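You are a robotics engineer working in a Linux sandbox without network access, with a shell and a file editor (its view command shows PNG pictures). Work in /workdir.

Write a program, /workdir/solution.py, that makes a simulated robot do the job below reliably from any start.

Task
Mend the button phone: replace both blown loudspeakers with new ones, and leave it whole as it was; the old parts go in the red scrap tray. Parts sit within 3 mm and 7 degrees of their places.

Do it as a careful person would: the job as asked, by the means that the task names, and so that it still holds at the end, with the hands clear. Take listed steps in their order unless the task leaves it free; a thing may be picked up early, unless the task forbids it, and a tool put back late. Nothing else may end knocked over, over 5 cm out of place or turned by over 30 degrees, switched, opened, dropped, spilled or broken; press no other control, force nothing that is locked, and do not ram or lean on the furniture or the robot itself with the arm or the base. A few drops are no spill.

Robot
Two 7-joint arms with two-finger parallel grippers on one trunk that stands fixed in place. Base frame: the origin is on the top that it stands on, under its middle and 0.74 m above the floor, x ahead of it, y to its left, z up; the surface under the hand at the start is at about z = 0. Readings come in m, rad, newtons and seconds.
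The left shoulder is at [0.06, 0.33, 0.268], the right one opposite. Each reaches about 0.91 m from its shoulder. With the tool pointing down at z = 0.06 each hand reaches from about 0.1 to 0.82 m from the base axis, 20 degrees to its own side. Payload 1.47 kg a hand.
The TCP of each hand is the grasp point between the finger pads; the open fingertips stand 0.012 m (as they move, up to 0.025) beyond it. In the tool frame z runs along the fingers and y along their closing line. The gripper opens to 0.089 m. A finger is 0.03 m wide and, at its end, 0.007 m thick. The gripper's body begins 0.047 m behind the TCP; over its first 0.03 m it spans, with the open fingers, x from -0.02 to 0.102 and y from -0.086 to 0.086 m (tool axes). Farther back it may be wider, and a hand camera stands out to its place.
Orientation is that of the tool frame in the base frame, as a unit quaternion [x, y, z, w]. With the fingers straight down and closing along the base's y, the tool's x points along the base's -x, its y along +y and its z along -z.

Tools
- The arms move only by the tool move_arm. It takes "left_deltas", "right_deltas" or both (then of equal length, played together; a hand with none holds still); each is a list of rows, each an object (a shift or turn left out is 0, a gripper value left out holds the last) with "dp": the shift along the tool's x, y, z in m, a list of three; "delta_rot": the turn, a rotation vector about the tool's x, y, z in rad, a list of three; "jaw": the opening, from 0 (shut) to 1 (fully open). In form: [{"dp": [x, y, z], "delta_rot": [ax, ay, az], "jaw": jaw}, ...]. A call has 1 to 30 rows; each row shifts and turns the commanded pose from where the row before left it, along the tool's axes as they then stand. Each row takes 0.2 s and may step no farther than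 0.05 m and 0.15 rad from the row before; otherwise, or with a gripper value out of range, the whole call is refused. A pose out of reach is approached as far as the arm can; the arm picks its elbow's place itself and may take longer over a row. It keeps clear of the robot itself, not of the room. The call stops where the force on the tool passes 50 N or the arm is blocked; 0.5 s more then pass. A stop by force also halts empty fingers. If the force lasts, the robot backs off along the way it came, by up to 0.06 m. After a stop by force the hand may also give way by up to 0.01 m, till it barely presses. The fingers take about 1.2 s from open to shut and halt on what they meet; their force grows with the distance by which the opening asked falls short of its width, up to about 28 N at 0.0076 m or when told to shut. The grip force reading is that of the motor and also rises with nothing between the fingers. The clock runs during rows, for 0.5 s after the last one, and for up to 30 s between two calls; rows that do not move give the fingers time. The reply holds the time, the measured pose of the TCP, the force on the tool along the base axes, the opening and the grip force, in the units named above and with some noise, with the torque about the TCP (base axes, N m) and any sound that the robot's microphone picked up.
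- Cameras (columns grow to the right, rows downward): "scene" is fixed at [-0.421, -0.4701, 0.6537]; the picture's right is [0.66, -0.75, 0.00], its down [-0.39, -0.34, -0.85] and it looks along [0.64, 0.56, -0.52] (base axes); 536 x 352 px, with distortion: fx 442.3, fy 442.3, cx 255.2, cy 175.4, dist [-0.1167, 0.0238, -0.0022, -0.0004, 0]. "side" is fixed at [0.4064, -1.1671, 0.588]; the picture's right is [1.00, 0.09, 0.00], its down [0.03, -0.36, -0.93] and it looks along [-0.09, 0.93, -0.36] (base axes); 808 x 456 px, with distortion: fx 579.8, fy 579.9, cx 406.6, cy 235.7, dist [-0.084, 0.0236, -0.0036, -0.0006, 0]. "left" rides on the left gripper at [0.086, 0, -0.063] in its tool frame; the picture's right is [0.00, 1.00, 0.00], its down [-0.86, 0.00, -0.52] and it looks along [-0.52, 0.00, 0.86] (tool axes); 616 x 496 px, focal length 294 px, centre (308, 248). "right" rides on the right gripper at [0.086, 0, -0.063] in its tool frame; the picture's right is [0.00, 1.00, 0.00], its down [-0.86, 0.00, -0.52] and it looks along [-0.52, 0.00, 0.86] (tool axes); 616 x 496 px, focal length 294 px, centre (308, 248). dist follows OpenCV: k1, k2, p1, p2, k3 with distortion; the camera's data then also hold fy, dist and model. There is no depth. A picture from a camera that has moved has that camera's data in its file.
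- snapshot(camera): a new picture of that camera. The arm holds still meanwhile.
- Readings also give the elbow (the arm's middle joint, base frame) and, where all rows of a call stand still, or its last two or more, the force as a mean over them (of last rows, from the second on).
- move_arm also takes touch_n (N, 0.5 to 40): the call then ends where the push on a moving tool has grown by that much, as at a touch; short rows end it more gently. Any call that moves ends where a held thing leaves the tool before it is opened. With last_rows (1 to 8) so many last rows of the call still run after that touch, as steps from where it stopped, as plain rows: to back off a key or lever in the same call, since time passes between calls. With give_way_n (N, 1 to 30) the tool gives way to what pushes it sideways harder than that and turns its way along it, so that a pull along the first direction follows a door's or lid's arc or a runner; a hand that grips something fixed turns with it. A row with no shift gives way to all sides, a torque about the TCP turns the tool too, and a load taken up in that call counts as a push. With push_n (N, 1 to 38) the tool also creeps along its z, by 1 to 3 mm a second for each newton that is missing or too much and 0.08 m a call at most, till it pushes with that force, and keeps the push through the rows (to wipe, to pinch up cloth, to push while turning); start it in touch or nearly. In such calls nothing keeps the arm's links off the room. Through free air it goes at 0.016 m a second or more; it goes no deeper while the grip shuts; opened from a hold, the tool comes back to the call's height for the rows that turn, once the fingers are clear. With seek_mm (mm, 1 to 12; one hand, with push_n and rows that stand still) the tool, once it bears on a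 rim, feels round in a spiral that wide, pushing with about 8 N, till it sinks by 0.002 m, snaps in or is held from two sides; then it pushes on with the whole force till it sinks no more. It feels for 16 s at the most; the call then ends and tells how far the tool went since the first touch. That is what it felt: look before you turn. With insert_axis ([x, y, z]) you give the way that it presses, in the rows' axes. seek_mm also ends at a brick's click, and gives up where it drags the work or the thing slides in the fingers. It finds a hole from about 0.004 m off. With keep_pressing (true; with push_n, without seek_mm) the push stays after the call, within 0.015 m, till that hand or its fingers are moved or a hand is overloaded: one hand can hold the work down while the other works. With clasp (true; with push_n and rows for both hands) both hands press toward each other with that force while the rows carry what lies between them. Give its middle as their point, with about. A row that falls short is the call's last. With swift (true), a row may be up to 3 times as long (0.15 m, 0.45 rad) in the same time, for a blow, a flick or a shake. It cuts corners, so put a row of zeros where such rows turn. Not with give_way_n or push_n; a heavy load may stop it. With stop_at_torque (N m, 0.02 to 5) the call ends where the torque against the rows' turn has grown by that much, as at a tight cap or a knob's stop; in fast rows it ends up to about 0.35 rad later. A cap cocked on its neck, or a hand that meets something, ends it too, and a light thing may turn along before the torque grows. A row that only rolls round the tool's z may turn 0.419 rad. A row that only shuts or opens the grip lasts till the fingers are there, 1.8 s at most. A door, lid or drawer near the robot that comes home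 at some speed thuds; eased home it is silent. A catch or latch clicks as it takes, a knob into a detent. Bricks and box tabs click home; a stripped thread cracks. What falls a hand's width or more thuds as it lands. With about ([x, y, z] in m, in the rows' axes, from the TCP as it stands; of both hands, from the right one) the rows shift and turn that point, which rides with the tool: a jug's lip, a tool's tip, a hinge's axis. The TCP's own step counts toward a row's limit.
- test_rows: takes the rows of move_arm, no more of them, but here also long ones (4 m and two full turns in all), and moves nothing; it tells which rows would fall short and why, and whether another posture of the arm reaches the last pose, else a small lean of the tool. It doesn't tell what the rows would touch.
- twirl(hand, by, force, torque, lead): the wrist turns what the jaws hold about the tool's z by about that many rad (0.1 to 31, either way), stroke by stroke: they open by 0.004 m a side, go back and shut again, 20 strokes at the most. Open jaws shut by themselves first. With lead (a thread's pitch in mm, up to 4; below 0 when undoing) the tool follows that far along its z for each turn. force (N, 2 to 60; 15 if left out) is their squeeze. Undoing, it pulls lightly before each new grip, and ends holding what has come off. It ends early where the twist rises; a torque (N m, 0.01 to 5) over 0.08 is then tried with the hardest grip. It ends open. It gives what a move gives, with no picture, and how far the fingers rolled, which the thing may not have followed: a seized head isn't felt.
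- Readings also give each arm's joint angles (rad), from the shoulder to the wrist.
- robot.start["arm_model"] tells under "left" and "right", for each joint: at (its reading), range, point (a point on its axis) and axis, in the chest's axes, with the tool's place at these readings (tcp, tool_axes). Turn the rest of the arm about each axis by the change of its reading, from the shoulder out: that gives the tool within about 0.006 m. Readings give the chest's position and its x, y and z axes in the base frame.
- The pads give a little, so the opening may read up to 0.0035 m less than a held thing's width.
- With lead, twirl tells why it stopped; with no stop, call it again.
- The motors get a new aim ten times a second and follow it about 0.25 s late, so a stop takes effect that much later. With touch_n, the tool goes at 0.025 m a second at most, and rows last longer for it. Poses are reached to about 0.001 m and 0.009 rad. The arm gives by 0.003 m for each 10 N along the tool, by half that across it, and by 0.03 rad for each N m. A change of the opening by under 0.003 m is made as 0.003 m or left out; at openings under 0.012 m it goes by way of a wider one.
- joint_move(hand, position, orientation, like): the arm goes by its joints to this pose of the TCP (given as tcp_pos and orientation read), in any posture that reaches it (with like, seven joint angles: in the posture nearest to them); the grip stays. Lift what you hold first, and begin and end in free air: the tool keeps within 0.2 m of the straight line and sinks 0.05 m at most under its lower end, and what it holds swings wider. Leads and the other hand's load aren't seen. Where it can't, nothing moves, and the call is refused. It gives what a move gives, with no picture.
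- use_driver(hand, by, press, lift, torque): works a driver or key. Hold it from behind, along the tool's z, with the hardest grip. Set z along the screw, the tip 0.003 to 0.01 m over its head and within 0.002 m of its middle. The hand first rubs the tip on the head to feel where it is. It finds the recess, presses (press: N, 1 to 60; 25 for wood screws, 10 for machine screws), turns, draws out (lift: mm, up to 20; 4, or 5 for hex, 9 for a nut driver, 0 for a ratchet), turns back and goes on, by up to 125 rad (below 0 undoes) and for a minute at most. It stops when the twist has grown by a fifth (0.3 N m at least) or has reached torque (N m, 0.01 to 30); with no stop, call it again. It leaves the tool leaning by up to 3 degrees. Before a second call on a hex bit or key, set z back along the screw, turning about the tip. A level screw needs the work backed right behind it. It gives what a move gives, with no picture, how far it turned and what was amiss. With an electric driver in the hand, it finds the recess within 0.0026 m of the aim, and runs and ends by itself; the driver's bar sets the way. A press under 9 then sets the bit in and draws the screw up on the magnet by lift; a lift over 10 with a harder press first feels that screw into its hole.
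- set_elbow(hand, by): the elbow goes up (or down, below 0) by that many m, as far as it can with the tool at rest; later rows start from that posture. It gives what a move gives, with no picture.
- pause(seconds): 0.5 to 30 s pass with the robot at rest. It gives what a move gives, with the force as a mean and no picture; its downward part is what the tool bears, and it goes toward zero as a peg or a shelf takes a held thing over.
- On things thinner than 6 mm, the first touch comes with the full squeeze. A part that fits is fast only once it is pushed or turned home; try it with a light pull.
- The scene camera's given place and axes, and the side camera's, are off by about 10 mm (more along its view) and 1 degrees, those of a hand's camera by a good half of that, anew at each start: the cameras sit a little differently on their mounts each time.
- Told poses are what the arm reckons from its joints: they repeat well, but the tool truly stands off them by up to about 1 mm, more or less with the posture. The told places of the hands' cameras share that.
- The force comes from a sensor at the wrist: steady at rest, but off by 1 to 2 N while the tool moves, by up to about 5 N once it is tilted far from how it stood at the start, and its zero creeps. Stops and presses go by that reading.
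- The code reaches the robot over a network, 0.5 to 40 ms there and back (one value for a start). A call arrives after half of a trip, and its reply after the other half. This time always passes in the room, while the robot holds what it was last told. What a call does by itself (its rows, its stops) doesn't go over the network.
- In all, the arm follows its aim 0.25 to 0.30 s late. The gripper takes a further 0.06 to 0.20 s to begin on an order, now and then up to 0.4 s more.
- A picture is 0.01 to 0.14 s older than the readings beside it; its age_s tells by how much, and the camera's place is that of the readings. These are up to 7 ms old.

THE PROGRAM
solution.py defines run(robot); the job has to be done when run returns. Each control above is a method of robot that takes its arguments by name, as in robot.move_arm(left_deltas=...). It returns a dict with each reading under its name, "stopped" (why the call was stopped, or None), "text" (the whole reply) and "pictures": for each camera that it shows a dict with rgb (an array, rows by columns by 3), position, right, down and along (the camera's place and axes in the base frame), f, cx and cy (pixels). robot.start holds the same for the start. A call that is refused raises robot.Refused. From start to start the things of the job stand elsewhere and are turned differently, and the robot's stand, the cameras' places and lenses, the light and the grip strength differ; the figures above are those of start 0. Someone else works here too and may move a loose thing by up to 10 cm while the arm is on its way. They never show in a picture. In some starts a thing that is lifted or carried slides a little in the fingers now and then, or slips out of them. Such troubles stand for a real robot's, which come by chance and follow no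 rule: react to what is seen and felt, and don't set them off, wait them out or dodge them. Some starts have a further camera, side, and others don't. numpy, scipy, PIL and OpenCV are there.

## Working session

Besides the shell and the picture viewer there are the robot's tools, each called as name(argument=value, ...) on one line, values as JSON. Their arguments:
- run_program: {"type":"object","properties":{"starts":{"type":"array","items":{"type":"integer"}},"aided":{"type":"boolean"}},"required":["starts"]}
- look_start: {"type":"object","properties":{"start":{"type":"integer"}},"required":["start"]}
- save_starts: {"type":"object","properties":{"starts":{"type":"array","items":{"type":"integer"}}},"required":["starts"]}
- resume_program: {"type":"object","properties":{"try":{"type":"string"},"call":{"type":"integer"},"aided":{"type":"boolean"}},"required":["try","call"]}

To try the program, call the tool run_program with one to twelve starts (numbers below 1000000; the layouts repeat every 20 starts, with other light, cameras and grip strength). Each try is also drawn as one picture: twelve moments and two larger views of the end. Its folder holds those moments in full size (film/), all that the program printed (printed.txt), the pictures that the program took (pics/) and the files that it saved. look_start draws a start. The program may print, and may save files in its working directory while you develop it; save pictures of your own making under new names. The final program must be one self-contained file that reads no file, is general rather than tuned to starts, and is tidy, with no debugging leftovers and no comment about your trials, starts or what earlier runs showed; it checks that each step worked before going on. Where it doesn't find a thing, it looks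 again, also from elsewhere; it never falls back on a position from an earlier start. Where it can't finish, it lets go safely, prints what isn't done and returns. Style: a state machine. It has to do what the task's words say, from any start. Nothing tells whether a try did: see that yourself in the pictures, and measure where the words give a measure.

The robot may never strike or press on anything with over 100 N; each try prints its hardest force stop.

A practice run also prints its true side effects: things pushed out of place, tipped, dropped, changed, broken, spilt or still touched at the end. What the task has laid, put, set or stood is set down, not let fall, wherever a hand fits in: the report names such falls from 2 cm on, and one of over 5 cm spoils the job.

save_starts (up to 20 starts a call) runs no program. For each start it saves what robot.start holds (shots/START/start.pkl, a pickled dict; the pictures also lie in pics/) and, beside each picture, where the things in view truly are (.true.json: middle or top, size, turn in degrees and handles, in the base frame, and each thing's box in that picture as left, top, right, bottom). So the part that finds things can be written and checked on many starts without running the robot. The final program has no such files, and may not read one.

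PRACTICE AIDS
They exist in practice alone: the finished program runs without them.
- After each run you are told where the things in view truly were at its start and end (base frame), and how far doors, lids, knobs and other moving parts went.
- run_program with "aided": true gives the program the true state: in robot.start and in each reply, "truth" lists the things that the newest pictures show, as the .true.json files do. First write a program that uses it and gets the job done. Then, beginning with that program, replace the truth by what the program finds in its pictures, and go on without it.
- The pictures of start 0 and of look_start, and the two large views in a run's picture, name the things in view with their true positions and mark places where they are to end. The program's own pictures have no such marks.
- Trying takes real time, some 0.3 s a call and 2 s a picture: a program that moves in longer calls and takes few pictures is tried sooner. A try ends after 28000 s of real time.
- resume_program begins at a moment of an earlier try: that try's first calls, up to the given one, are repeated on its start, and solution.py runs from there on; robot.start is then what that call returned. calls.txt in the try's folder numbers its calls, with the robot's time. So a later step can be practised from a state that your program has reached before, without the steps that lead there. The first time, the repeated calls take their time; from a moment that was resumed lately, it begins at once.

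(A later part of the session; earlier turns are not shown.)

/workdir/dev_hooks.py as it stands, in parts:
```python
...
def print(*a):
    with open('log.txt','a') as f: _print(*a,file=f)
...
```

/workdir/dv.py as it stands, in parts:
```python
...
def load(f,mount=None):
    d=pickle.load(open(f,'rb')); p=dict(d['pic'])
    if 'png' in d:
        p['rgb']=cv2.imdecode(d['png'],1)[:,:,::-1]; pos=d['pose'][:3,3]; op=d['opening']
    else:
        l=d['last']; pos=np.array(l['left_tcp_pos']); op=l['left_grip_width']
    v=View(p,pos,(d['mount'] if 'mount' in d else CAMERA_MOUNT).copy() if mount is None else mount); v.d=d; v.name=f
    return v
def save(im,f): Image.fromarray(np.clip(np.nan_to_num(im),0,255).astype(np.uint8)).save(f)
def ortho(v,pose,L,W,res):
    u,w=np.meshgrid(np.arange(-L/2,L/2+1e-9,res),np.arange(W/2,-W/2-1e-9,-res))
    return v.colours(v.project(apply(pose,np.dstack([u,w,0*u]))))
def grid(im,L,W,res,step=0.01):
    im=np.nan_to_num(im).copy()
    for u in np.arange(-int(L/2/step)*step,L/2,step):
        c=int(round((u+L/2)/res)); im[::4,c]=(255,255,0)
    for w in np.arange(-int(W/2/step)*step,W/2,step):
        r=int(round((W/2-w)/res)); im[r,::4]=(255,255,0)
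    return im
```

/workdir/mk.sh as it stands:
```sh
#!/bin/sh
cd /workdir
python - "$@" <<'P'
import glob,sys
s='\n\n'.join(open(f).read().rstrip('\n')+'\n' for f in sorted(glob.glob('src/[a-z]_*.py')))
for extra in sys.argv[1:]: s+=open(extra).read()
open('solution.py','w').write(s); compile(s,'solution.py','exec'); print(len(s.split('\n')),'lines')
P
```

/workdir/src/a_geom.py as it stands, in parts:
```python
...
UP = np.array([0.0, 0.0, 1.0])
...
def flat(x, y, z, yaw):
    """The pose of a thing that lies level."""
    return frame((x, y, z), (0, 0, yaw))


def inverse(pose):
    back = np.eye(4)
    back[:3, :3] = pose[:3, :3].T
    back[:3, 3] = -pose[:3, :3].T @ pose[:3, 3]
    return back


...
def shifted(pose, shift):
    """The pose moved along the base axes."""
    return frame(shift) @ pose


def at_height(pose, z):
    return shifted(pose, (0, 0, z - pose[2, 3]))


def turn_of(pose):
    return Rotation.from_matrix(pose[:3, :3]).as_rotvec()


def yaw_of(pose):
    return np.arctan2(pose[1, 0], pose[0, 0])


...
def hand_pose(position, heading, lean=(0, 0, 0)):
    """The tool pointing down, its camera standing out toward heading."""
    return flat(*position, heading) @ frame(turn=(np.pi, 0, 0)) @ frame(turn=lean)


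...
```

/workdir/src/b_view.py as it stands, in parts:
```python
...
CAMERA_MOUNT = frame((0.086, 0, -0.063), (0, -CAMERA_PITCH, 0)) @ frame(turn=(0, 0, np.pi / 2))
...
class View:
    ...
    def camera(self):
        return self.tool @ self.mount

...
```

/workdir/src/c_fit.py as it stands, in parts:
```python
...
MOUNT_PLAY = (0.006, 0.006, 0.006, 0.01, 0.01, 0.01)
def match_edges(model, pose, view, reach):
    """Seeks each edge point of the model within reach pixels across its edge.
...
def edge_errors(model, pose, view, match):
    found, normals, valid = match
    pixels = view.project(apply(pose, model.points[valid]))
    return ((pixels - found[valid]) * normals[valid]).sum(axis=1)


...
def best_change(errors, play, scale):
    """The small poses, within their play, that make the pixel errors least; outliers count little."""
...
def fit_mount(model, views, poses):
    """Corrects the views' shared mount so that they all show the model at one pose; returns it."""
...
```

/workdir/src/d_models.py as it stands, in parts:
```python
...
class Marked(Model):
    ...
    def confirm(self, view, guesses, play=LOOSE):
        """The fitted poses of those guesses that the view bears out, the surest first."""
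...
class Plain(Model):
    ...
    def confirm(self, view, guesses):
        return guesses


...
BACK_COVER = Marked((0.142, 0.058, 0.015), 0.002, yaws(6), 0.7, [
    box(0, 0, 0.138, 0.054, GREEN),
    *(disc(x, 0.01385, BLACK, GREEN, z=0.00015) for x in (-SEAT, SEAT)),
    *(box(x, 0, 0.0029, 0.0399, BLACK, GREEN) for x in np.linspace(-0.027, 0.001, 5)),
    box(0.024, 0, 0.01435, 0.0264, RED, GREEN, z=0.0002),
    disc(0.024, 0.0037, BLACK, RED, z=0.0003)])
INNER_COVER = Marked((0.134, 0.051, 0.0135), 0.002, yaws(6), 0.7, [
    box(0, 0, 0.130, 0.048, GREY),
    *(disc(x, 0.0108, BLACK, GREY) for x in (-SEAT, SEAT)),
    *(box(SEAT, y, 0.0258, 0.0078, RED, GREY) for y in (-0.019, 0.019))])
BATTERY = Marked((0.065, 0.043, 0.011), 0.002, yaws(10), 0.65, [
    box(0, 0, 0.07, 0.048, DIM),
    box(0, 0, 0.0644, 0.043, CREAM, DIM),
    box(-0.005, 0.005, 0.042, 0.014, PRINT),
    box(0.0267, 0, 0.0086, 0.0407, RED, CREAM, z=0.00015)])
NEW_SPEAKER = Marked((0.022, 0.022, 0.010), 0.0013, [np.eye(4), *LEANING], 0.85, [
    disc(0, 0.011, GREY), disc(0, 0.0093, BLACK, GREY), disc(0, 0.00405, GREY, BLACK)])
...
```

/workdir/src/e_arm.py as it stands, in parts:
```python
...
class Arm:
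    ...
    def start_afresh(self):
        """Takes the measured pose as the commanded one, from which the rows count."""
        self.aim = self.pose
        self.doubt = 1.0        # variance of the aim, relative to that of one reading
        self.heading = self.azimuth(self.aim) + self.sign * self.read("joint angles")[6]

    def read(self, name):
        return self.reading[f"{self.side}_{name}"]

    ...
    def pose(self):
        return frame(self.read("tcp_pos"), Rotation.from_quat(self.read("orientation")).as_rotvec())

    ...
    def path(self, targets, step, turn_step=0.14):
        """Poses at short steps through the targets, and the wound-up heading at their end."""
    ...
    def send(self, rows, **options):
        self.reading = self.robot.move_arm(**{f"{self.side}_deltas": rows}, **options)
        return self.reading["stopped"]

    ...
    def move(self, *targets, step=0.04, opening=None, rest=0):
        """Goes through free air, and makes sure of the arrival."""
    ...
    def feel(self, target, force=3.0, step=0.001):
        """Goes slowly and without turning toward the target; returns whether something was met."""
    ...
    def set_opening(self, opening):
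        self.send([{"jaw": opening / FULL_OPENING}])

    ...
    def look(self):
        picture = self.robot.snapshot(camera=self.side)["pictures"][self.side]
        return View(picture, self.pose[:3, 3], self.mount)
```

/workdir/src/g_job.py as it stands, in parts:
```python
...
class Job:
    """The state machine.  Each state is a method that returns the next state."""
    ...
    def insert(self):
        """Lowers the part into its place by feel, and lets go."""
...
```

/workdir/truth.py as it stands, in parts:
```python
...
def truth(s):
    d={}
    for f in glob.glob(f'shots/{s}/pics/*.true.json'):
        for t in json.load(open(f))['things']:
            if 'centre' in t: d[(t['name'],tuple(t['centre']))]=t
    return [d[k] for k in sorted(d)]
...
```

```bash
cd /workdir && cat > tmp/s1.py <<'E'
exec(open('/workdir/dv.py').read())
ims=[]
for n in (21,22,26,28,46,15,16,20):
    v=load('runs/015_start0/v%03d.pkl'%n); ims.append(v.rgb[60:400,108:508])
im=np.vstack([np.hstack(ims[:4]),np.hstack(ims[4:])]); save(im,'tmp/a.png')
v=load('runs/015_start0/v028.pkl')
for t in v.d['truth']: print(t)
E
python tmp/s1.py; cat tmp/cal.py; python - <<'E'
import sys; sys.path.insert(0,'/workdir')
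from truth import truth
for s in range(20):
    t=truth(s)
    print(s, type(t))
    break
print(open('/workdir/truth.py').read())
E
```

```text
{'name': 'new loudspeaker', 'centre': [0.275, 0.111, 0.033], 'size': [0.022, 0.022, 0.01], 'yaw': 148.0, 'tilt': 0, 'foot_top_z': [0.028, 0.038]}
{'name': 'new loudspeaker', 'centre': [0.397, 0.078, 0.005], 'size': [0.022, 0.022, 0.01], 'yaw': 174.0, 'tilt': 0, 'foot_top_z': [0.0, 0.01]}
{'name': 'thick phone battery', 'centre': [0.161, 0.121, 0.006], 'size': [0.065, 0.043, 0.011], 'yaw': -90.0, 'tilt': 0, 'foot_top_z': [0.0, 0.011]}
{'name': 'button phone body', 'centre': [0.275, 0.16, 0.024], 'size': [0.142, 0.058, 0.015], 'yaw': -90.0, 'tilt': 0, 'foot_top_z': [0.016, 0.031]}
{'name': 'grey inner cover', 'centre': [0.344, 0.34, 0.007], 'size': [0.134, 0.051, 0.014], 'yaw': -90.0, 'tilt': 0, 'foot_top_z': [0.0, 0.014]}
{'name': 'green back cover', 'centre': [0.384, 0.173, 0.008], 'size': [0.142, 0.058, 0.015], 'yaw': -90.0, 'tilt': 0, 'foot_top_z': [0.0, 0.015]}
{'name': 'red scrap tray', 'top': [0.275, -0.225, 0.004], 'size': [0.12, 0.09], 'yaw': -90.0}
{'name': 'spares board', 'centre': [0.275, -0.06, 0.004], 'size': [0.14, 0.1, 0.008], 'yaw': -90.0, 'tilt': 0, 'foot_top_z': [0.0, 0.008]}
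{'name': 'red scrap tray', 'centre': [0.275, -0.225, 0.013], 'size': [0.13, 0.1, 0.025], 'yaw': -90.0, 'tilt': 0, 'foot_top_z': [0.0, 0.025]}
{'name': 'button phone leaflet', 'centre': [0.638, 0.102, 0.133], 'size': [0.42, 0.193, 0.265], 'yaw': -96.0, 'tilt': 0, 'foot_top_z': [0.0, 0.265]}
{'name': 'mug', 'centre': [0.69, -0.46, 0.048], 'size': [0.116, 0.078, 0.095], 'yaw': 50.0, 'tilt': 0, 'foot_top_z': [0.0, 0.095], 'handles': [[0.724, -0.419, 0.056]]}
exec(open('/workdir/dv.py').read())
import time
np.set_printoptions(suppress=True,linewidth=200,precision=2)
def show(p): return np.r_[p[:3,3]*1e3,np.degrees(turn_of(flat(0,0,0,-yaw_of(p))@p)[:2]),np.degrees(yaw_of(p))]
D=[]
for s in (0,1,3):
    V=[load(f) for f in sorted(glob.glob(f'/workdir/runs/010_start{s}/v*.pkl'))]
    guess=flat(.275,.16,.046,-np.pi/2) if s<3 else flat(.223,-.117,.046,-np.pi/4)
    C=[v for v in V if v.d['tag']=='cal']; mount=CAMERA_MOUNT.copy()
    P=[]
    for v in C:
        v.mount=mount
        r=max((x for dz in(-.012,-.006,0,.006,.012) for x in search(BACK_COVER,v,guess[:3,3]+(0,0,dz),.09,[flat(0,0,0,yaw_of(guess)+a) for a in np.radians([0])],.002,least=0)),key=lambda x:x[0])
        p=fit(BACK_COVER,r[1],[v],LOOSE); P.append(p)
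        print(round(r[0],2),show(p),round(agreement(BACK_COVER,p,v),2))
    t=time.time();q=fit_mount(BACK_COVER,C,P); m=inverse(CAMERA_MOUNT)@mount
    print('mount',m[:3,3]*1e3,np.degrees(turn_of(m)),'pose',show(q),time.time()-t)
    for v in C:
        p=fit(BACK_COVER,q,[v],LOOSE); e=edge_errors(BACK_COVER,p,v,match_edges(BACK_COVER,p,v,2)); print('   ',show(p),round(agreement(BACK_COVER,p,v),2),e.std())
        D.append((v,p))
    pickle.dump((mount,q),open(f'/workdir/tmp/mount{s}.pkl','wb'))
# refine marks with free pose per view
def refine(model,D,fixed=()):
    marks=[m for m in model.marks if m.ground]; idx=np.repeat(np.arange(len(marks)),[len(m.outline)-1 for m in marks])
    c=np.array([(m.outline.max(0)+m.outline.min(0))/2 for m in marks]); h=np.array([(m.outline.max(0)-m.outline.min(0))/2 for m in marks])
    M=[match_edges(model,p,v,2) for v,p in D]; n=len(marks); rel=(model.points-c[idx])[:,:2]/h[idx][:,:2]
    pri=np.full((n,5),1e-3)
    for i,j in fixed: pri[i,j]=1e-6
    def res(x):
        d=x[:n*5].reshape(n,5)*1e-3; pts=model.points+d[idx,:3]; pts[:,:2]+=rel*d[idx,3:]
        out=[(d/pri).ravel()]
        for k,((v,p),(f,nr,ok)) in enumerate(zip(D,M)):
            y=x[n*5+6*k:n*5+6*k+6]; q=p@frame(y[:3]*1e-3,y[3:]*1e-2)
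            e=((v.project(apply(q,pts[ok]))-f[ok])*nr[ok]).sum(1); out.append(np.arctan(e*2)/2/.3); out.append(y*.3)
        return np.concatenate(out)
    r=optimize.least_squares(res,np.zeros(n*5+6*len(D)),method='lm'); d=r.x[:n*5].reshape(n,5)
    for i in range(n): print('centre',c[i]*1e3+d[i,:3],'size',2*(h[i,:2]*1e3+d[i,3:]))
    print(np.sqrt((res(r.x*0)**2).mean()),np.sqrt((r.fun**2).mean()))
refine(BACK_COVER,D,[(0,0),(1,0),(0,1),(1,1),(0,2),(1,2)])
0 <class 'list'>
import json,glob
def truth(s):
    d={}
    for f in glob.glob(f'shots/{s}/pics/*.true.json'):
        for t in json.load(open(f))['things']:
            if 'centre' in t: d[(t['name'],tuple(t['centre']))]=t
    return [d[k] for k in sorted(d)]
if __name__=='__main__':
    for s in range(20):
        print(s,' | '.join(f"{t['name'].split()[-1][:5]} {t['centre']} {t['yaw']:.0f}"+(f" tilt{t['tilt']}" if t['tilt'] else '') for t in truth(s) if 'cover' not in t['name']))
```

View /workdir/tmp/a.png

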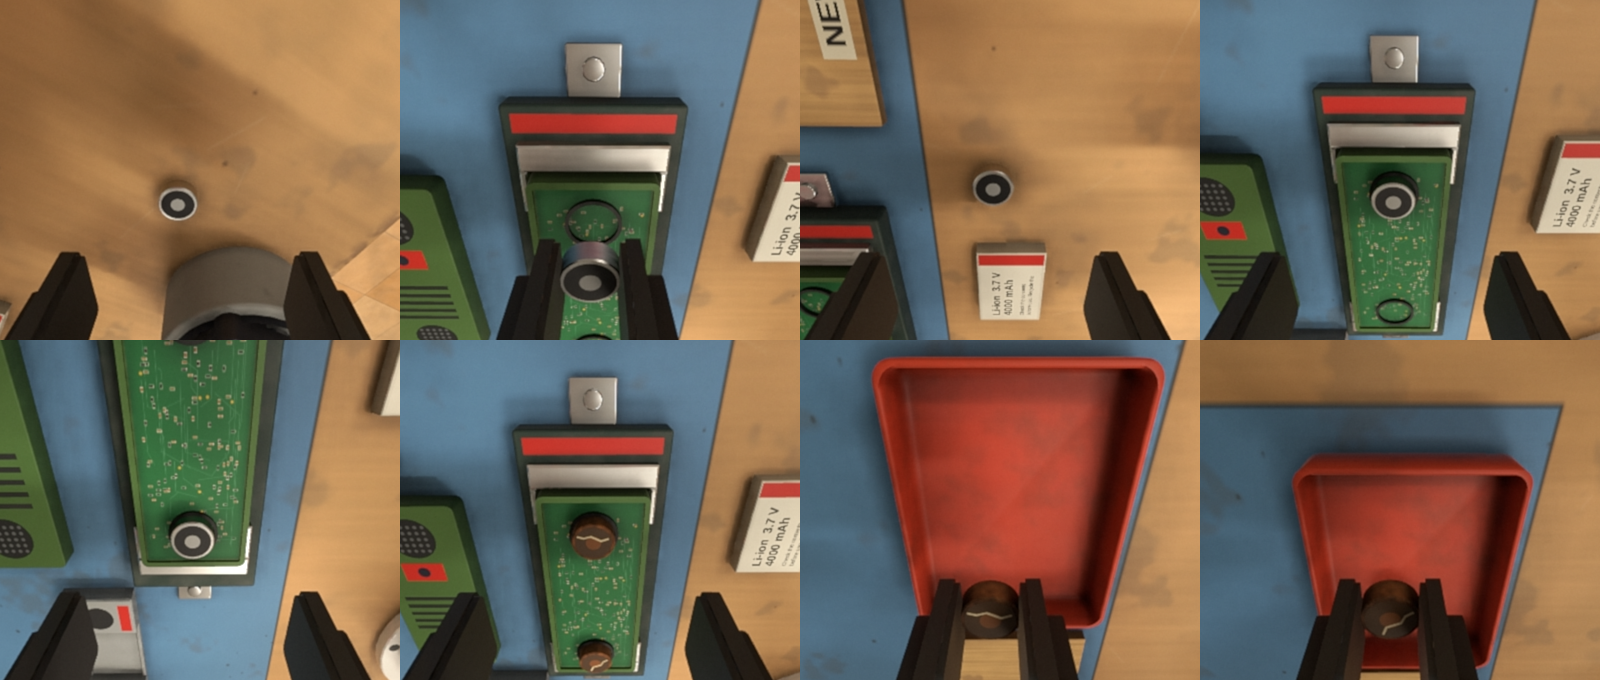

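```bash
cd /workdir && python - <<'E'
import sys; sys.path.insert(0,'/workdir')
from truth import truth
for s in range(20):
    print(s,[(t['name'].split()[-1][:5],t['foot_top_z']) for t in truth(s) if t['name'].split()[-1] in('cover','loudspeaker','board','tray')], [t['name'] for t in truth(s) if t['name'].split()[-1] not in ('cover','loudspeaker','board','tray','body','battery','leaflet')])
E
cat > tmp/c2.py <<'E'
exec(open('/workdir/dv.py').read())
np.set_printoptions(suppress=True,linewidth=200,precision=2)
def show(p): return np.r_[p[:3,3]*1e3,np.degrees(turn_of(flat(0,0,0,-yaw_of(p))@p)[:2]),np.degrees(yaw_of(p))]
R='runs/015_start0/v%03d.pkl'
for zfix in (None,0.046,0.0457):
    mount=load(R%9).mount.copy()
    V=[load(R%n,mount) for n in range(3,9)]
    P=[BACK_COVER.confirm(v,[flat(.275,.16,.045,-np.pi/2)])[0] for v in V]
    if zfix:
        LEVEL=(0.01,0.01,0.00002,0.001,0.001,0.2); 
        pairs=[(view, match_edges(BACK_COVER, pose, view, 2)) for view, pose in zip(V,P)]
        guess=flat(*P[0][:2,3],zfix,yaw_of(P[0]))
        def errors(change,mc):
            mount[:]=CAMERA_MOUNT@mc
            return [edge_errors(BACK_COVER,guess@change,*pair) for pair in pairs]
        c,mc=best_change(errors,LEVEL+MOUNT_PLAY,10); mount[:]=CAMERA_MOUNT@mc; q=guess@c
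    else: q=fit_mount(BACK_COVER,V,P)
    print(zfix,show(q),show(inverse(CAMERA_MOUNT)@mount))
    for v in V: print('   ',show(BACK_COVER.confirm(v,[q])[0]))
    for n,m,g in ((9,BACK_COVER,q),(54,BACK_COVER,flat(.384,.172,.015,-np.pi/2)),(13,INNER_COVER,flat(.275,.16,.042,-np.pi/2)),(47,INNER_COVER,flat(.344,.34,.0135,-np.pi/2)),(11,BATTERY,flat(.275,.16,.042,-np.pi/2)),(51,BATTERY,flat(.161,.121,.011,-np.pi/2)),
        (21,NEW_SPEAKER,flat(.077,-.058,.01,0)),(26,NEW_SPEAKER,flat(.172,.044,.01,0)),(44,NEW_SPEAKER,flat(.172,.044,.01,0)),(28,NEW_SPEAKER,flat(.275,.111,.038,0)),(46,NEW_SPEAKER,flat(.275,.209,.038,0))):
        v=load(R%n,mount); print(n,show(m.confirm(v,[g])[0]), np.linalg.norm(v.camera[:3,3]-g[:3,3]).round(3))
E
python tmp/c2.py
```

```text
0 [('cover', [0.031, 0.046]), ('louds', [0.0, 0.01]), ('louds', [0.0, 0.01]), ('tray', [0.0, 0.025]), ('board', [0.0, 0.008])] []
1 [('cover', [0.031, 0.046]), ('louds', [0.008, 0.018]), ('louds', [0.0, 0.01]), ('tray', [0.0, 0.025]), ('board', [0.0, 0.008])] []
2 [('cover', [0.031, 0.046]), ('louds', [0.0, 0.01]), ('louds', [0.0, 0.01]), ('tray', [0.0, 0.025]), ('board', [0.0, 0.008])] []
3 [('cover', [0.031, 0.046]), ('louds', [0.0, 0.01]), ('louds', [0.0, 0.01]), ('tray', [0.0, 0.025]), ('board', [0.0, 0.008])] []
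4 [('cover', [0.031, 0.046]), ('louds', [0.008, 0.018]), ('louds', [0.0, 0.01]), ('tray', [0.0, 0.025]), ('board', [0.0, 0.008])] []
5 [('cover', [0.031, 0.046]), ('louds', [0.008, 0.018]), ('louds', [-0.002, 0.024]), ('tray', [0.0, 0.025]), ('board', [0.0, 0.008])] []
6 [('cover', [0.031, 0.046]), ('louds', [-0.001, 0.02]), ('louds', [0.0, 0.01]), ('tray', [0.0, 0.025]), ('board', [0.0, 0.008])] []
7 [('cover', [0.031, 0.046]), ('louds', [0.0, 0.01]), ('louds', [0.0, 0.01]), ('tray', [0.0, 0.025]), ('board', [0.0, 0.008])] []
8 [('cover', [0.031, 0.046]), ('louds', [-0.003, 0.023]), ('louds', [0.008, 0.018]), ('tray', [0.0, 0.025]), ('board', [0.0, 0.008])] []
9 [('cover', [0.031, 0.046]), ('louds', [0.0, 0.01]), ('louds', [0.008, 0.018]), ('tray', [0.0, 0.025]), ('board', [0.0, 0.008])] []
10 [('cover', [0.031, 0.046]), ('louds', [0.0, 0.01]), ('louds', [0.0, 0.01]), ('tray', [0.0, 0.025]), ('board', [0.0, 0.008])] []
11 [('cover', [0.031, 0.046]), ('louds', [0.008, 0.018]), ('louds', [0.0, 0.01]), ('tray', [0.0, 0.025]), ('board', [0.0, 0.008])] []
12 [('cover', [0.031, 0.046]), ('louds', [0.0, 0.01]), ('louds', [0.0, 0.01]), ('tray', [0.0, 0.025]), ('board', [0.0, 0.008])] []
13 [('cover', [0.031, 0.046]), ('louds', [0.0, 0.01]), ('louds', [0.0, 0.01]), ('tray', [0.0, 0.025]), ('board', [0.0, 0.008])] []
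14 [('cover', [0.031, 0.046]), ('louds', [0.0, 0.01]), ('louds', [-0.002, 0.02]), ('tray', [0.0, 0.025]), ('board', [0.0, 0.008])] []
15 [('cover', [0.031, 0.046]), ('louds', [0.008, 0.018]), ('louds', [0.008, 0.018]), ('tray', [0.0, 0.025]), ('board', [0.0, 0.008])] []
16 [('cover', [0.031, 0.046]), ('louds', [-0.001, 0.02]), ('louds', [0.0, 0.01]), ('tray', [0.0, 0.025]), ('board', [0.0, 0.008])] []
17 [('cover', [0.031, 0.046]), ('louds', [0.0, 0.01]), ('louds', [0.0, 0.01]), ('tray', [0.0, 0.025]), ('board', [0.0, 0.008])] []
18 [('cover', [0.031, 0.046]), ('louds', [0.0, 0.01]), ('louds', [0.008, 0.018]), ('tray', [0.0, 0.025]), ('board', [0.0, 0.008])] []
19 [('cover', [0.031, 0.046]), ('louds', [0.0, 0.01]), ('louds', [0.0, 0.01]), ('tray', [0.0, 0.025]), ('board', [0.0, 0.008])] []
None [275.38 159.48  45.06   0.05  -0.05 -89.94] [ 3.24 -1.49  9.64  0.41  0.07  0.03]
    [275.31 159.43  45.28   0.12  -0.18 -89.96]
    [275.46 159.46  44.98  -0.06  -0.13 -89.9 ]
    [275.21 159.43  45.13   0.01  -0.22 -89.99]
    [275.51 159.46  45.29   0.12  -0.2  -89.92]
    [275.31 159.41  45.16   0.07  -0.05 -89.94]
    [275.37 159.5   45.13   0.23  -0.14 -89.95]
9 [275.37 159.43  45.28   0.06  -0.24 -89.97] 0.149
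54 [384.39 172.01  14.73   0.08  -0.09 -90.1 ] 0.153
13 [275.41 159.5   41.7    0.12  -0.08 -89.96] 0.148
47 [344.82 339.93  13.07   0.06  -0.05 -90.08] 0.154
11 [275.46 159.8   40.32   0.32  -0.11 -89.95] 0.148
51 [160.92 120.35  10.13  -0.32  -0.11 -89.51] 0.157
21 [ 76.38 -56.85   7.29  -0.65  -0.45  -0.  ] 0.163
26 [172.2   43.83   8.27  -0.05   0.     0.  ] 0.157
44 [172.5   44.65   8.35   0.3   -0.04  -0.  ] 0.158
28 [275.46 110.72  36.92  -1.     0.18  -0.  ] 0.148
46 [275.75 208.98  36.73  -0.97  -0.03  -0.  ] 0.149
0.046 [275.39 159.52  45.67   0.02  -0.08 -90.07] [ 3.19 -1.2   9.22  0.4   0.09  0.17]
    [275.32 159.47  45.8    0.03  -0.18 -90.07]
    [275.44 159.49  45.5   -0.1   -0.2  -90.02]
    [275.24 159.44  45.64  -0.03  -0.14 -90.1 ]
    [275.55 159.7   45.73   0.1   -0.2  -90.06]
    [275.38 159.45  45.68  -0.01  -0.04 -90.06]
    [275.33 159.54  45.65   0.15  -0.14 -90.06]
9 [275.4  159.46  45.79  -0.03  -0.23 -90.08] 0.148
54 [384.41 172.04  15.24  -0.    -0.09 -90.22] 0.153
13 [275.44 159.54  42.21   0.04  -0.08 -90.07] 0.149
47 [344.84 339.96  13.57  -0.03  -0.04 -90.19] 0.154
11 [275.49 159.83  40.83   0.24  -0.11 -90.07] 0.149
51 [160.94 120.38  10.64  -0.41  -0.11 -89.63] 0.157
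21 [ 76.42 -56.86   7.86  -0.77  -0.43   0.  ] 0.164
26 [172.21  43.86   8.79  -0.08   0.11  -0.  ] 0.157
44 [172.51  44.66   8.9    0.18   0.06  -0.  ] 0.158
28 [275.49 110.74  37.44  -1.02   0.21   0.  ] 0.149
46 [275.79 209.    37.25  -0.94   0.05  -0.  ] 0.149
0.0457 [275.38 159.5   45.48   0.03  -0.07 -90.03] [ 3.21 -1.29  9.36  0.41  0.08  0.13]
    [275.32 159.46  45.63   0.06  -0.18 -90.04]
    [275.45 159.48  45.33  -0.08  -0.18 -89.98]
    [275.23 159.44  45.48  -0.01  -0.16 -90.07]
    [275.54 159.62  45.59   0.1   -0.2  -90.01]
    [275.36 159.44  45.51   0.01  -0.04 -90.02]
    [275.34 159.53  45.48   0.17  -0.14 -90.03]
9 [275.39 159.45  45.63   0.    -0.23 -90.04] 0.149
54 [384.4  172.03  15.08   0.02  -0.09 -90.18] 0.153
13 [275.43 159.53  42.05   0.07  -0.08 -90.04] 0.149
47 [344.84 339.95  13.41   0.    -0.04 -90.16] 0.154
11 [275.48 159.82  40.66   0.27  -0.11 -90.03] 0.148
51 [160.94 120.37  10.48  -0.38  -0.11 -89.59] 0.157
21 [ 76.39 -56.82   7.62  -0.64  -0.4    0.  ] 0.164
26 [172.2   43.87   8.59  -0.02   0.07  -0.  ] 0.157
44 [172.5   44.65   8.74   0.21  -0.02  -0.  ] 0.158
28 [275.48 110.74  37.25  -1.     0.22   0.  ] 0.148
46 [275.78 208.98  37.11  -0.94   0.04  -0.  ] 0.149
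```

```bash
cd /workdir && awk '$2>=143 && $2<=150' runs/015_start0/calls.txt; cat > e13.py <<'E'

def run(robot):
    J=Job(robot); _J[0]=J; a=J.arm=J.main=J.arms[0]
    a.mount[:]=_pk.load(open('/workdir/runs/015_start0/v009.pkl','rb'))['mount']
    def T(tag):
        print(tag,a.reading['t'],a.pose[:3,3]*1e3,np.degrees(turn_of(inverse(hand_pose((0,0,0),-np.pi/2))@a.pose)),a.read('contact_force'),a.opening); print('        ',a.reading['text'].split('\n')[0][:400], [l for l in a.reading['text'].split('\n')[1:] if not l.startswith(('left_','right_','t:','chest'))])
    def H(x,y,z): return hand_pose((x,y,z),-np.pi/2)
    def pick(x,y,z,w):
        a.move(at_height(a.aim,.105),H(x,y,.105),H(x,y,z),opening=w+.012); a.set_opening(0); T('picked'); a.move(H(x,y,.1))
    def seek(x,y,z,rim,tag,mm=4,n=8,touch=True):
        a.move(at_height(a.aim,z+rim+.004),H(x,y,z+rim+.004),step=.02)
        if touch: a.feel(H(x,y,z-.004)); T(tag+' touch')
        a.send([{}]*2,push_n=n,seek_mm=mm); T(tag+' seek'); a.start_afresh()
        a.move(shifted(a.aim,.0005*UP)); T('   after')
    def drop():
        a.set_opening(a.opening+.012); a.move(at_height(a.aim,.105))
    pick(.397,.078,.0297,.022); a.move(H(.2754,.1105,.1))
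    seek(.2754,.1105,.0577,.003,'spk0')
    seek(.2774,.1105,.0577,.003,'spk x+2')
    seek(.2744,.1125,.0577,.003,'spk -1,2',touch=False)
    seek(.2754,.1105,.0577,.003,'spk0',touch=False)
    seek(.2754,.1075,.0577,.003,'spk 0,-3',mm=6,n=5)
    drop()
    pick(.3447,.2911,.0284,.051); a.move(H(.2754,.1105,.1))
    seek(.2774,.1105,.057,.01,'inner +2,0')
    seek(.2754,.1125,.057,.01,'inner 0,2')
    seek(.2754,.1105,.057,.01,'inner 0')
    drop()
    a.move(H(.2754,.1595,.1),H(.2754,.1595,.064),opening=.02,rest=3); a.feel(H(.2754,.1595,.04),force=30,step=.0008); T('press')
    a.move(at_height(a.aim,.105))
    pick(.1609,.1204,.0275,.043); a.move(H(.2754,.1595,.1))
    seek(.2754,.1595,.0585,.011,'bat 0')
    seek(.2754,.1615,.0585,.011,'bat 0,2')
    seek(.2774,.1575,.0585,.011,'bat 2,-2')
    drop()
    pick(.3844,.172,.0258,.058); a.move(H(.2754,.1595,.1))
    seek(.2774,.1595,.057,.011,'cover 2,0')
    seek(.2754,.1615,.057,.011,'cover 0,2')
    seek(.2754,.1595,.057,.011,'cover 0',n=30)
    drop(); a.look()
E
./mk.sh dev_hooks.py e13.py
```

```text
118 144.9 s move_arm
119 145.7 s move_arm
120 146.8 s move_arm
121 148.0 s move_arm
122 148.0 s test_rows
1344 lines
```

resume_program(try="015_start0", call=121, aided=true)

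```text
start 0: the program crashed; ended at 241 s after 33 calls; force stops 0; side effects: fx inner is still touched; picture: runs/016_start0/film.png
truly, at the start (base frame, m): new loudspeaker middle [0.077, -0.058, 0.005], turned 178.0 degrees; new loudspeaker middle [0.397, 0.078, 0.005], turned 174.0 degrees; button phone body middle [0.275, 0.16, 0.024], turned -90.0 degrees; green back cover middle [0.275, 0.16, 0.038], turned -90.0 degrees; red scrap tray top [0.275, -0.225, 0.004], turned -90.0 degrees; spares board middle [0.275, -0.06, 0.004], turned -90.0 degrees; button phone leaflet middle [0.638, 0.102, 0.133], turned -96.0 degrees; red scrap tray middle [0.275, -0.225, 0.013], turned -90.0 degrees
truly, at the end (base frame, m): new loudspeaker middle [0.077, -0.058, 0.005], turned 178.0 degrees; new loudspeaker middle [0.275, 0.112, 0.033], turned 171.0 degrees; thick phone battery middle [0.161, 0.121, 0.006], turned -90.0 degrees; button phone body middle [0.275, 0.16, 0.024], turned -90.0 degrees; grey inner cover middle [0.271, 0.165, 0.044], turned -90.0 degrees; green back cover middle [0.384, 0.173, 0.008], turned -90.0 degrees; blown loudspeaker middle [0.281, -0.203, 0.009], turned -90.0 degrees; red scrap tray top [0.275, -0.225, 0.004], turned -90.0 degrees; spares board middle [0.275, -0.06, 0.004], turned -90.0 degrees; red scrap tray middle [0.275, -0.225, 0.013], turned -90.0 degrees; button phone leaflet middle [0.638, 0.102, 0.133], turned -96.0 degrees; mug middle [0.69, -0.46, 0.048], turned 50.0 degrees
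Traceback (most recent call last):
  File "solution.py", line 1329, in run
    seek(.2754,.1125,.057,.01,'inner 0,2')
    ~~~~^^^^^^^^^^^^^^^^^^^^^^^^^^^^^^^^^^
  File "solution.py", line 1314, in seek
    a.move(at_height(a.aim,z+rim+.004),H(x,y,z+rim+.004),step=.02)
    ~~~~~~^^^^^^^^^^^^^^^^^^^^^^^^^^^^^^^^^^^^^^^^^^^^^^^^^^^^^^^^
  File "solution.py", line 549, in move
    raise Trouble(f"the {self.side} hand did not arrive ({stopped or 'out of reach'})")
<run_path>.Trouble: the left hand did not arrive (out of reach)
```

```bash
cd /workdir && grep -v "^       [0-9]" runs/016_start0/log.txt | cut -c1-520
```

```text
picked 152.3 [396.6  78.1  29.9] [-0.4 -0.2  0. ] [-0.4, -0.3, 0.1] 0.022
         t: 152.3 ["left joints allow a turn about the tool's z of: [2.269, -4.712]"]
spk0 touch 158.0 [275.4 110.7  58.2] [0. 0. 0.] [-0.1, -0.5, 0.5] 0.022
         t: 158.0 ["left joints allow a turn about the tool's z of: [2.443, -4.538]", "stopped in row 8 (left hand): the force on the tool changed by as much as was asked; the commanded pose now lies on the row's line, as far along as the tool got"]
spk0 seek 164.3 [274.  111.3  58.3] [ 1.   0.5 -0.3] [-0.4, -0.2, 0.3] 0.022
         t: 164.3 ["left joints allow a turn about the tool's z of: [2.443, -4.538]", 'the left tool went since the first touch: [-0.0015, 0.0009, 0.0001]', 'stopped in row 2 (left hand): it sank and bears again, or is held from two sides; the commanded pose is now the measured one']
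   after 165.1 [274.2 111.1  58.3] [ 1.1  0.6 -0.3] [-0.4, -0.4, 0.1] 0.022
         t: 165.1 ["left joints allow a turn about the tool's z of: [2.443, -4.538]"]
spk x+2 touch 167.9 [277.6 110.8  60.8] [0.1 0.2 0.2] [-0.4, -0.5, 0.3] 0.022
         t: 167.9 ["left joints allow a turn about the tool's z of: [2.443, -4.538]", "stopped in row 7 (left hand): the force on the tool changed by as much as was asked; the commanded pose now lies on the row's line, as far along as the tool got"]
spk x+2 seek 173.5 [278.  109.8  60.8] [ 0.4 -0.4 -0.5] [-0.2, -0.5, 0.3] 0.0216
         t: 173.5 ["left joints allow a turn about the tool's z of: [2.443, -4.538]", 'the left tool went since the first touch: [0.0003, -0.0004, -0.0001]', 'stopped in row 2 (left hand): it sank and bears again, or is held from two sides; the commanded pose is now the measured one']
   after 174.3 [277.9 109.7  60.8] [ 0.5 -0.5 -0.5] [-0.5, -0.5, 0.0] 0.0216
         t: 174.3 ["left joints allow a turn about the tool's z of: [2.443, -4.538]"]
spk -1,2 seek 184.9 [273.  113.9  60.4] [ 1.2  0.2 -0.2] [-0.8, 0.1, 1.6] 0.0216
         t: 184.9 ["left joints allow a turn about the tool's z of: [2.443, -4.538]", 'the left tool went since the first touch: [-0.0017, 0.0016, -0.0001]', 'stopped in row 2 (left hand): it sank and bears again, or is held from two sides; the commanded pose is now the measured one']
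   after 185.7 [273.5 113.5  60.4] [ 1.2  0.2 -0.2] [-0.3, -0.4, 0.4] 0.0216
         t: 185.7 ["left joints allow a turn about the tool's z of: [2.443, -4.538]"]
spk0 seek 194.7 [274.8 109.8  57.7] [ 0.5 -0.2 -0.6] [0.2, 0.1, 1.2] 0.0216
         t: 194.7 ["left joints allow a turn about the tool's z of: [2.443, -4.538]", 'the left tool went since the first touch: [-0.0012, -0.0003, -0.0019]', 'stopped in row 2 (left hand): it sank and bears again, or is held from two sides; the commanded pose is now the measured one']
   after 195.5 [274.8 109.8  57.7] [ 0.5 -0.2 -0.6] [0.0, -0.4, 0.6] 0.0216
         t: 195.5 ["left joints allow a turn about the tool's z of: [2.443, -4.538]"]
spk 0,-3 touch 198.5 [275.3 107.7  60.2] [ 0.1  0.1 -0.1] [-0.6, -0.3, 0.8] 0.0216
         t: 198.5 ["left joints allow a turn about the tool's z of: [2.443, -4.538]", "stopped in row 8 (left hand): the force on the tool changed by as much as was asked; the commanded pose now lies on the row's line, as far along as the tool got"]
spk 0,-3 seek 206.8 [275.7 111.4  57.4] [-0.2  0.1  0.2] [-0.6, -0.7, 1.4] 0.0216
         t: 206.8 ["left joints allow a turn about the tool's z of: [2.269, -4.538]", 'the left tool went since the first touch: [-0.0002, 0.0041, -0.0028]', 'stopped in row 2 (left hand): it sank and bears again, or is held from two sides; the commanded pose is now the measured one']
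   after 207.6 [275.9 111.3  57.4] [-0.3  0.2  0.2] [-0.6, -0.4, 0.8] 0.0216
         t: 207.6 ["left joints allow a turn about the tool's z of: [2.269, -4.538]"]
picked 214.6 [345.2 291.   28.8] [-0.2 -0.   0.2] [-0.3, -0.5, 0.3] 0.0512
         t: 214.6 ["left joints allow a turn about the tool's z of: [1.745, -4.538]"]
inner +2,0 touch 222.1 [278.1 110.6  59.2] [-0.1  0.1 -0.5] [-0.2, -0.6, 0.1] 0.0512
         t: 222.1 ["left joints allow a turn about the tool's z of: [2.269, -4.538]", "stopped in row 15 (left hand): the force on the tool changed by as much as was asked; the commanded pose now lies on the row's line, as far along as the tool got"]
inner +2,0 seek 239.3 [275.6 108.8  56.9] [ 0.2 -1.2 -1.9] [3.8, 3.8, 12.2] 0.0516
         t: 239.3 ["left joints allow a turn about the tool's z of: [2.443, -4.538]", 'the left tool went since the first touch: [-0.0029, -0.0013, -0.0024]']
   after 240.1 [275.5 108.3  57. ] [ 0.2 -1.3 -2.1] [4.6, 3.0, 9.8] 0.0516
         t: 240.1 ["left joints allow a turn about the tool's z of: [2.443, -4.538]"]
```

```bash
cd /workdir
cat > tmp/b1.py <<'E'
exec(open('/workdir/dv.py').read())
R='runs/015_start0/v%03d.pkl'
ims=[]
for n,g in ((11,flat(.2754,.1595,.0411,-np.pi/2)),(12,None),(51,flat(.1609,.1204,.0103,-np.pi/2)),(26,flat(.1609,.1204,.0103,-np.pi/2))):
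    v=load(R%n)
    if g is None: g=v.tool@v.d['in_hand']
    p=BATTERY.confirm(v,[g])[0]
    im=grid(ortho(v,p,.08,.056,.0001),.08,.056,.0001)
    for q in BATTERY.points:
        c,r=int(round((q[0]+.04)/.0001)),int(round((.028-q[1])/.0001)); im[r-1:r+1,c-1:c+1]=(0,255,255)
    ims.append(im)
save(np.vstack([np.hstack(ims[:2]),np.hstack(ims[2:])]),'tmp/a.png')
E
python tmp/b1.py
```

```text
Traceback (most recent call last):
  File "/workdir/tmp/b1.py", line 7, in <module>
    p=BATTERY.confirm(v,[g])[0]
      ~~~~~~~~~~~~~~~~~~~~~~^^^
IndexError: list index out of range
```

View /workdir/tmp/a.png

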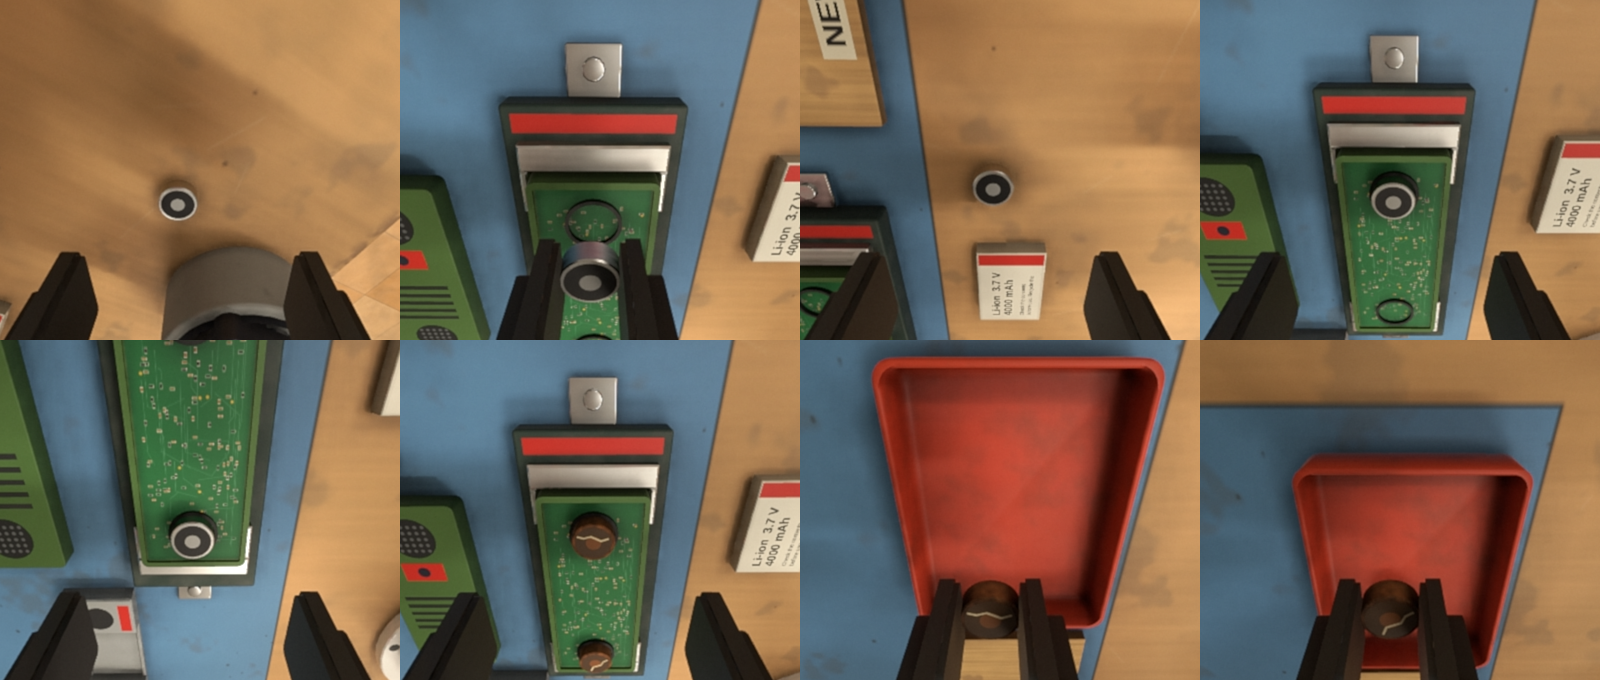

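```bash
cd /workdir && sed -i 's/p=BATTERY.confirm(v,\[g\])\[0\]/p=fit(BATTERY,g,v,GRIPPED if n in (12,52) else LOOSE,(8,4,2,2)); print(n,agreement(BATTERY,p,v))/; s/(26,flat(.1609,.1204,.0103,-np.pi\/2))/(52,None)/' tmp/b1.py && python tmp/b1.py
```

```text
11 1.0
12 0.5746753246753247
51 1.0
52 0.8344155844155844
```

View /workdir/tmp/a.png

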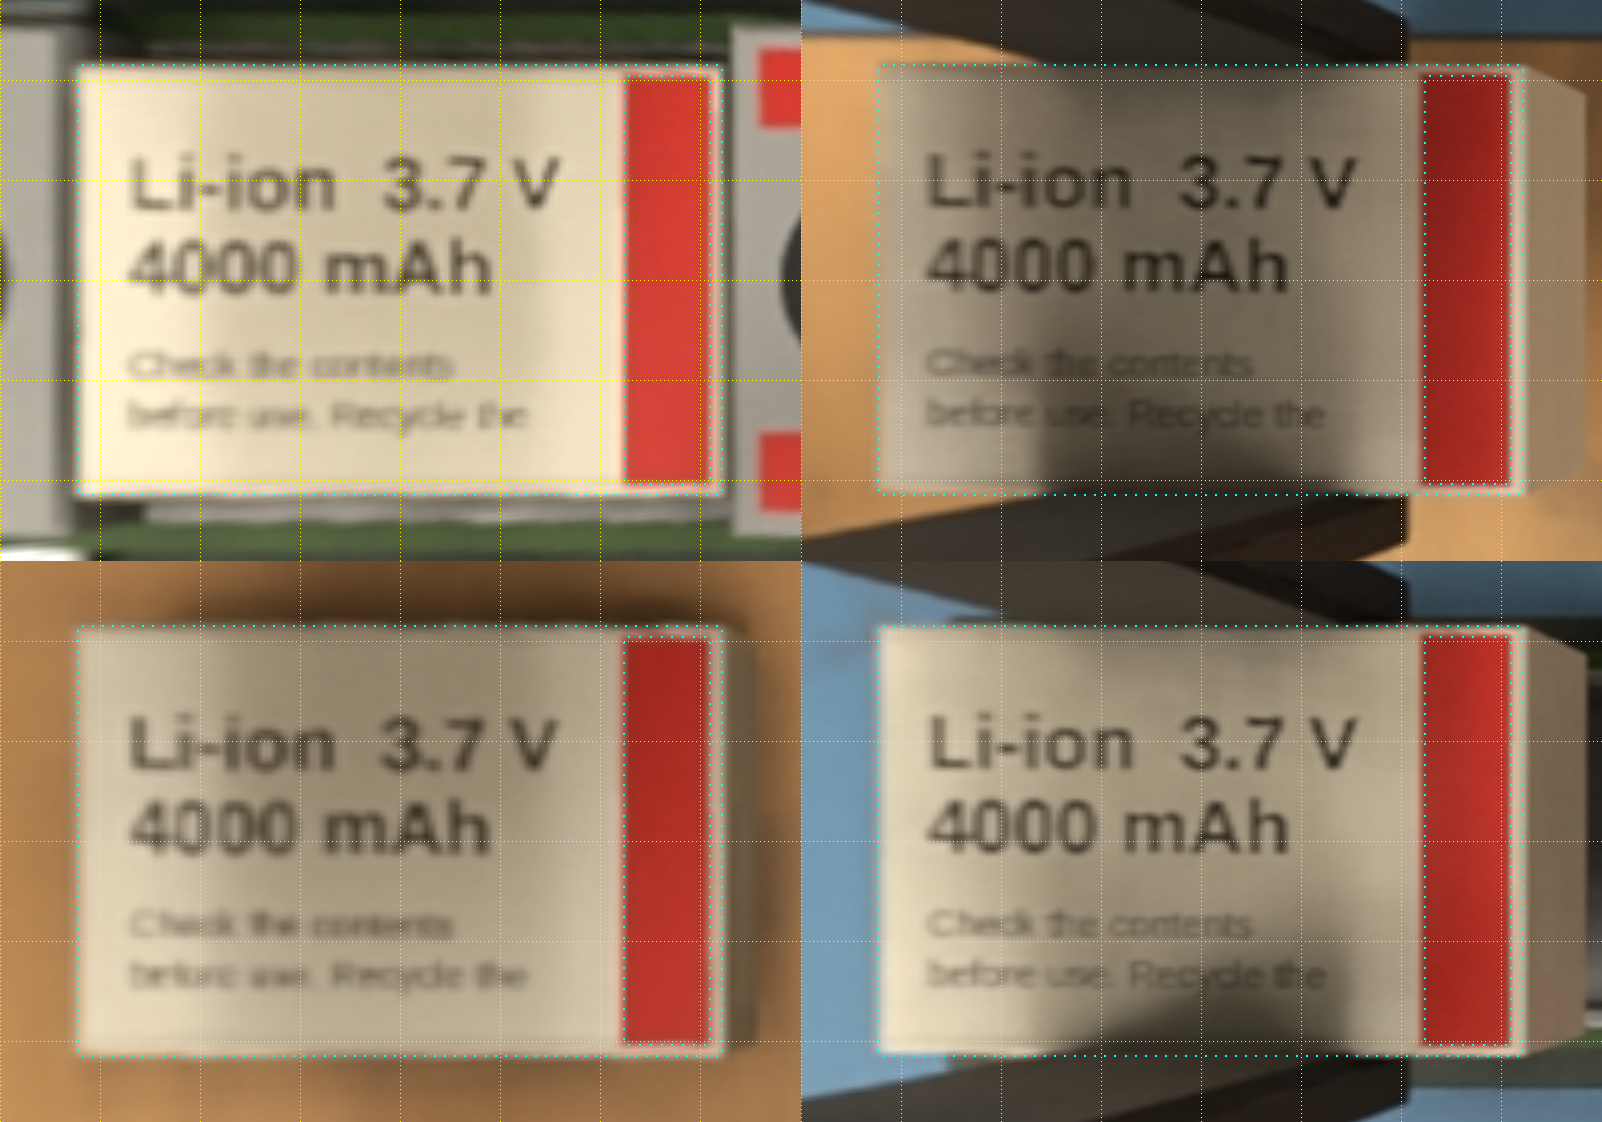

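```bash
cd /workdir && cat > tmp/b2.py <<'E'
exec(open('/workdir/dv.py').read())
R='runs/015_start0/v%03d.pkl'
ims=[]
for n,g in ((15,flat(.2754,.1105,.0375,-np.pi/2)),(19,flat(.2754,.2085,.0375,-np.pi/2)),(16,None),(20,None),(28,flat(.2754,.1107,.0375,-np.pi/2)),(26,flat(.1722,.0439,.009,-np.pi/2)),(22,None),(45,None)):
    v=load(R%n)
    if g is None: g=v.tool@v.d['in_hand']
    if n>20: g=NEW_SPEAKER.confirm(v,[g])[0]
    im=ortho(v,g,.036,.036,.0001)
    print(n,[im[180-int(r*10*.707),180-int(r*10*.707)].astype(int).tolist() for r in (2,6.5,10.2)],[im[180+int(r*10*.707),180+int(r*10*.707)].astype(int).tolist() for r in (2,6.5,10.2)])
    ims.append(grid(im,.036,.036,.0001,.005))
save(np.vstack([np.hstack(ims[:4]),np.hstack(ims[4:])]),'tmp/a.png')
E
python tmp/b2.py
```

```text
15 [[105, 64, 39], [70, 52, 38], [67, 51, 32]] [[160, 131, 98], [74, 55, 42], [88, 54, 33]]
19 [[112, 70, 44], [75, 57, 43], [70, 57, 35]] [[114, 71, 45], [78, 59, 46], [96, 61, 38]]
16 [[86, 53, 33], [59, 45, 34], [50, 35, 24]] [[110, 87, 65], [34, 22, 12], [24, 11, 4]]
20 [[75, 45, 28], [52, 39, 29], [49, 29, 20]] [[62, 35, 18], [29, 17, 9], [22, 9, 3]]
28 [[137, 129, 114], [45, 42, 37], [126, 124, 109]] [[140, 131, 117], [48, 45, 41], [168, 160, 147]]
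26 [[117, 110, 99], [29, 26, 23], [126, 107, 89]] [[121, 114, 102], [32, 29, 26], [127, 117, 103]]
22 [[114, 108, 96], [43, 39, 35], [104, 113, 91]] [[100, 94, 83], [18, 16, 13], [83, 77, 68]]
45 [[130, 123, 110], [53, 49, 45], [124, 137, 144]] [[100, 94, 83], [17, 15, 12], [86, 80, 70]]
```

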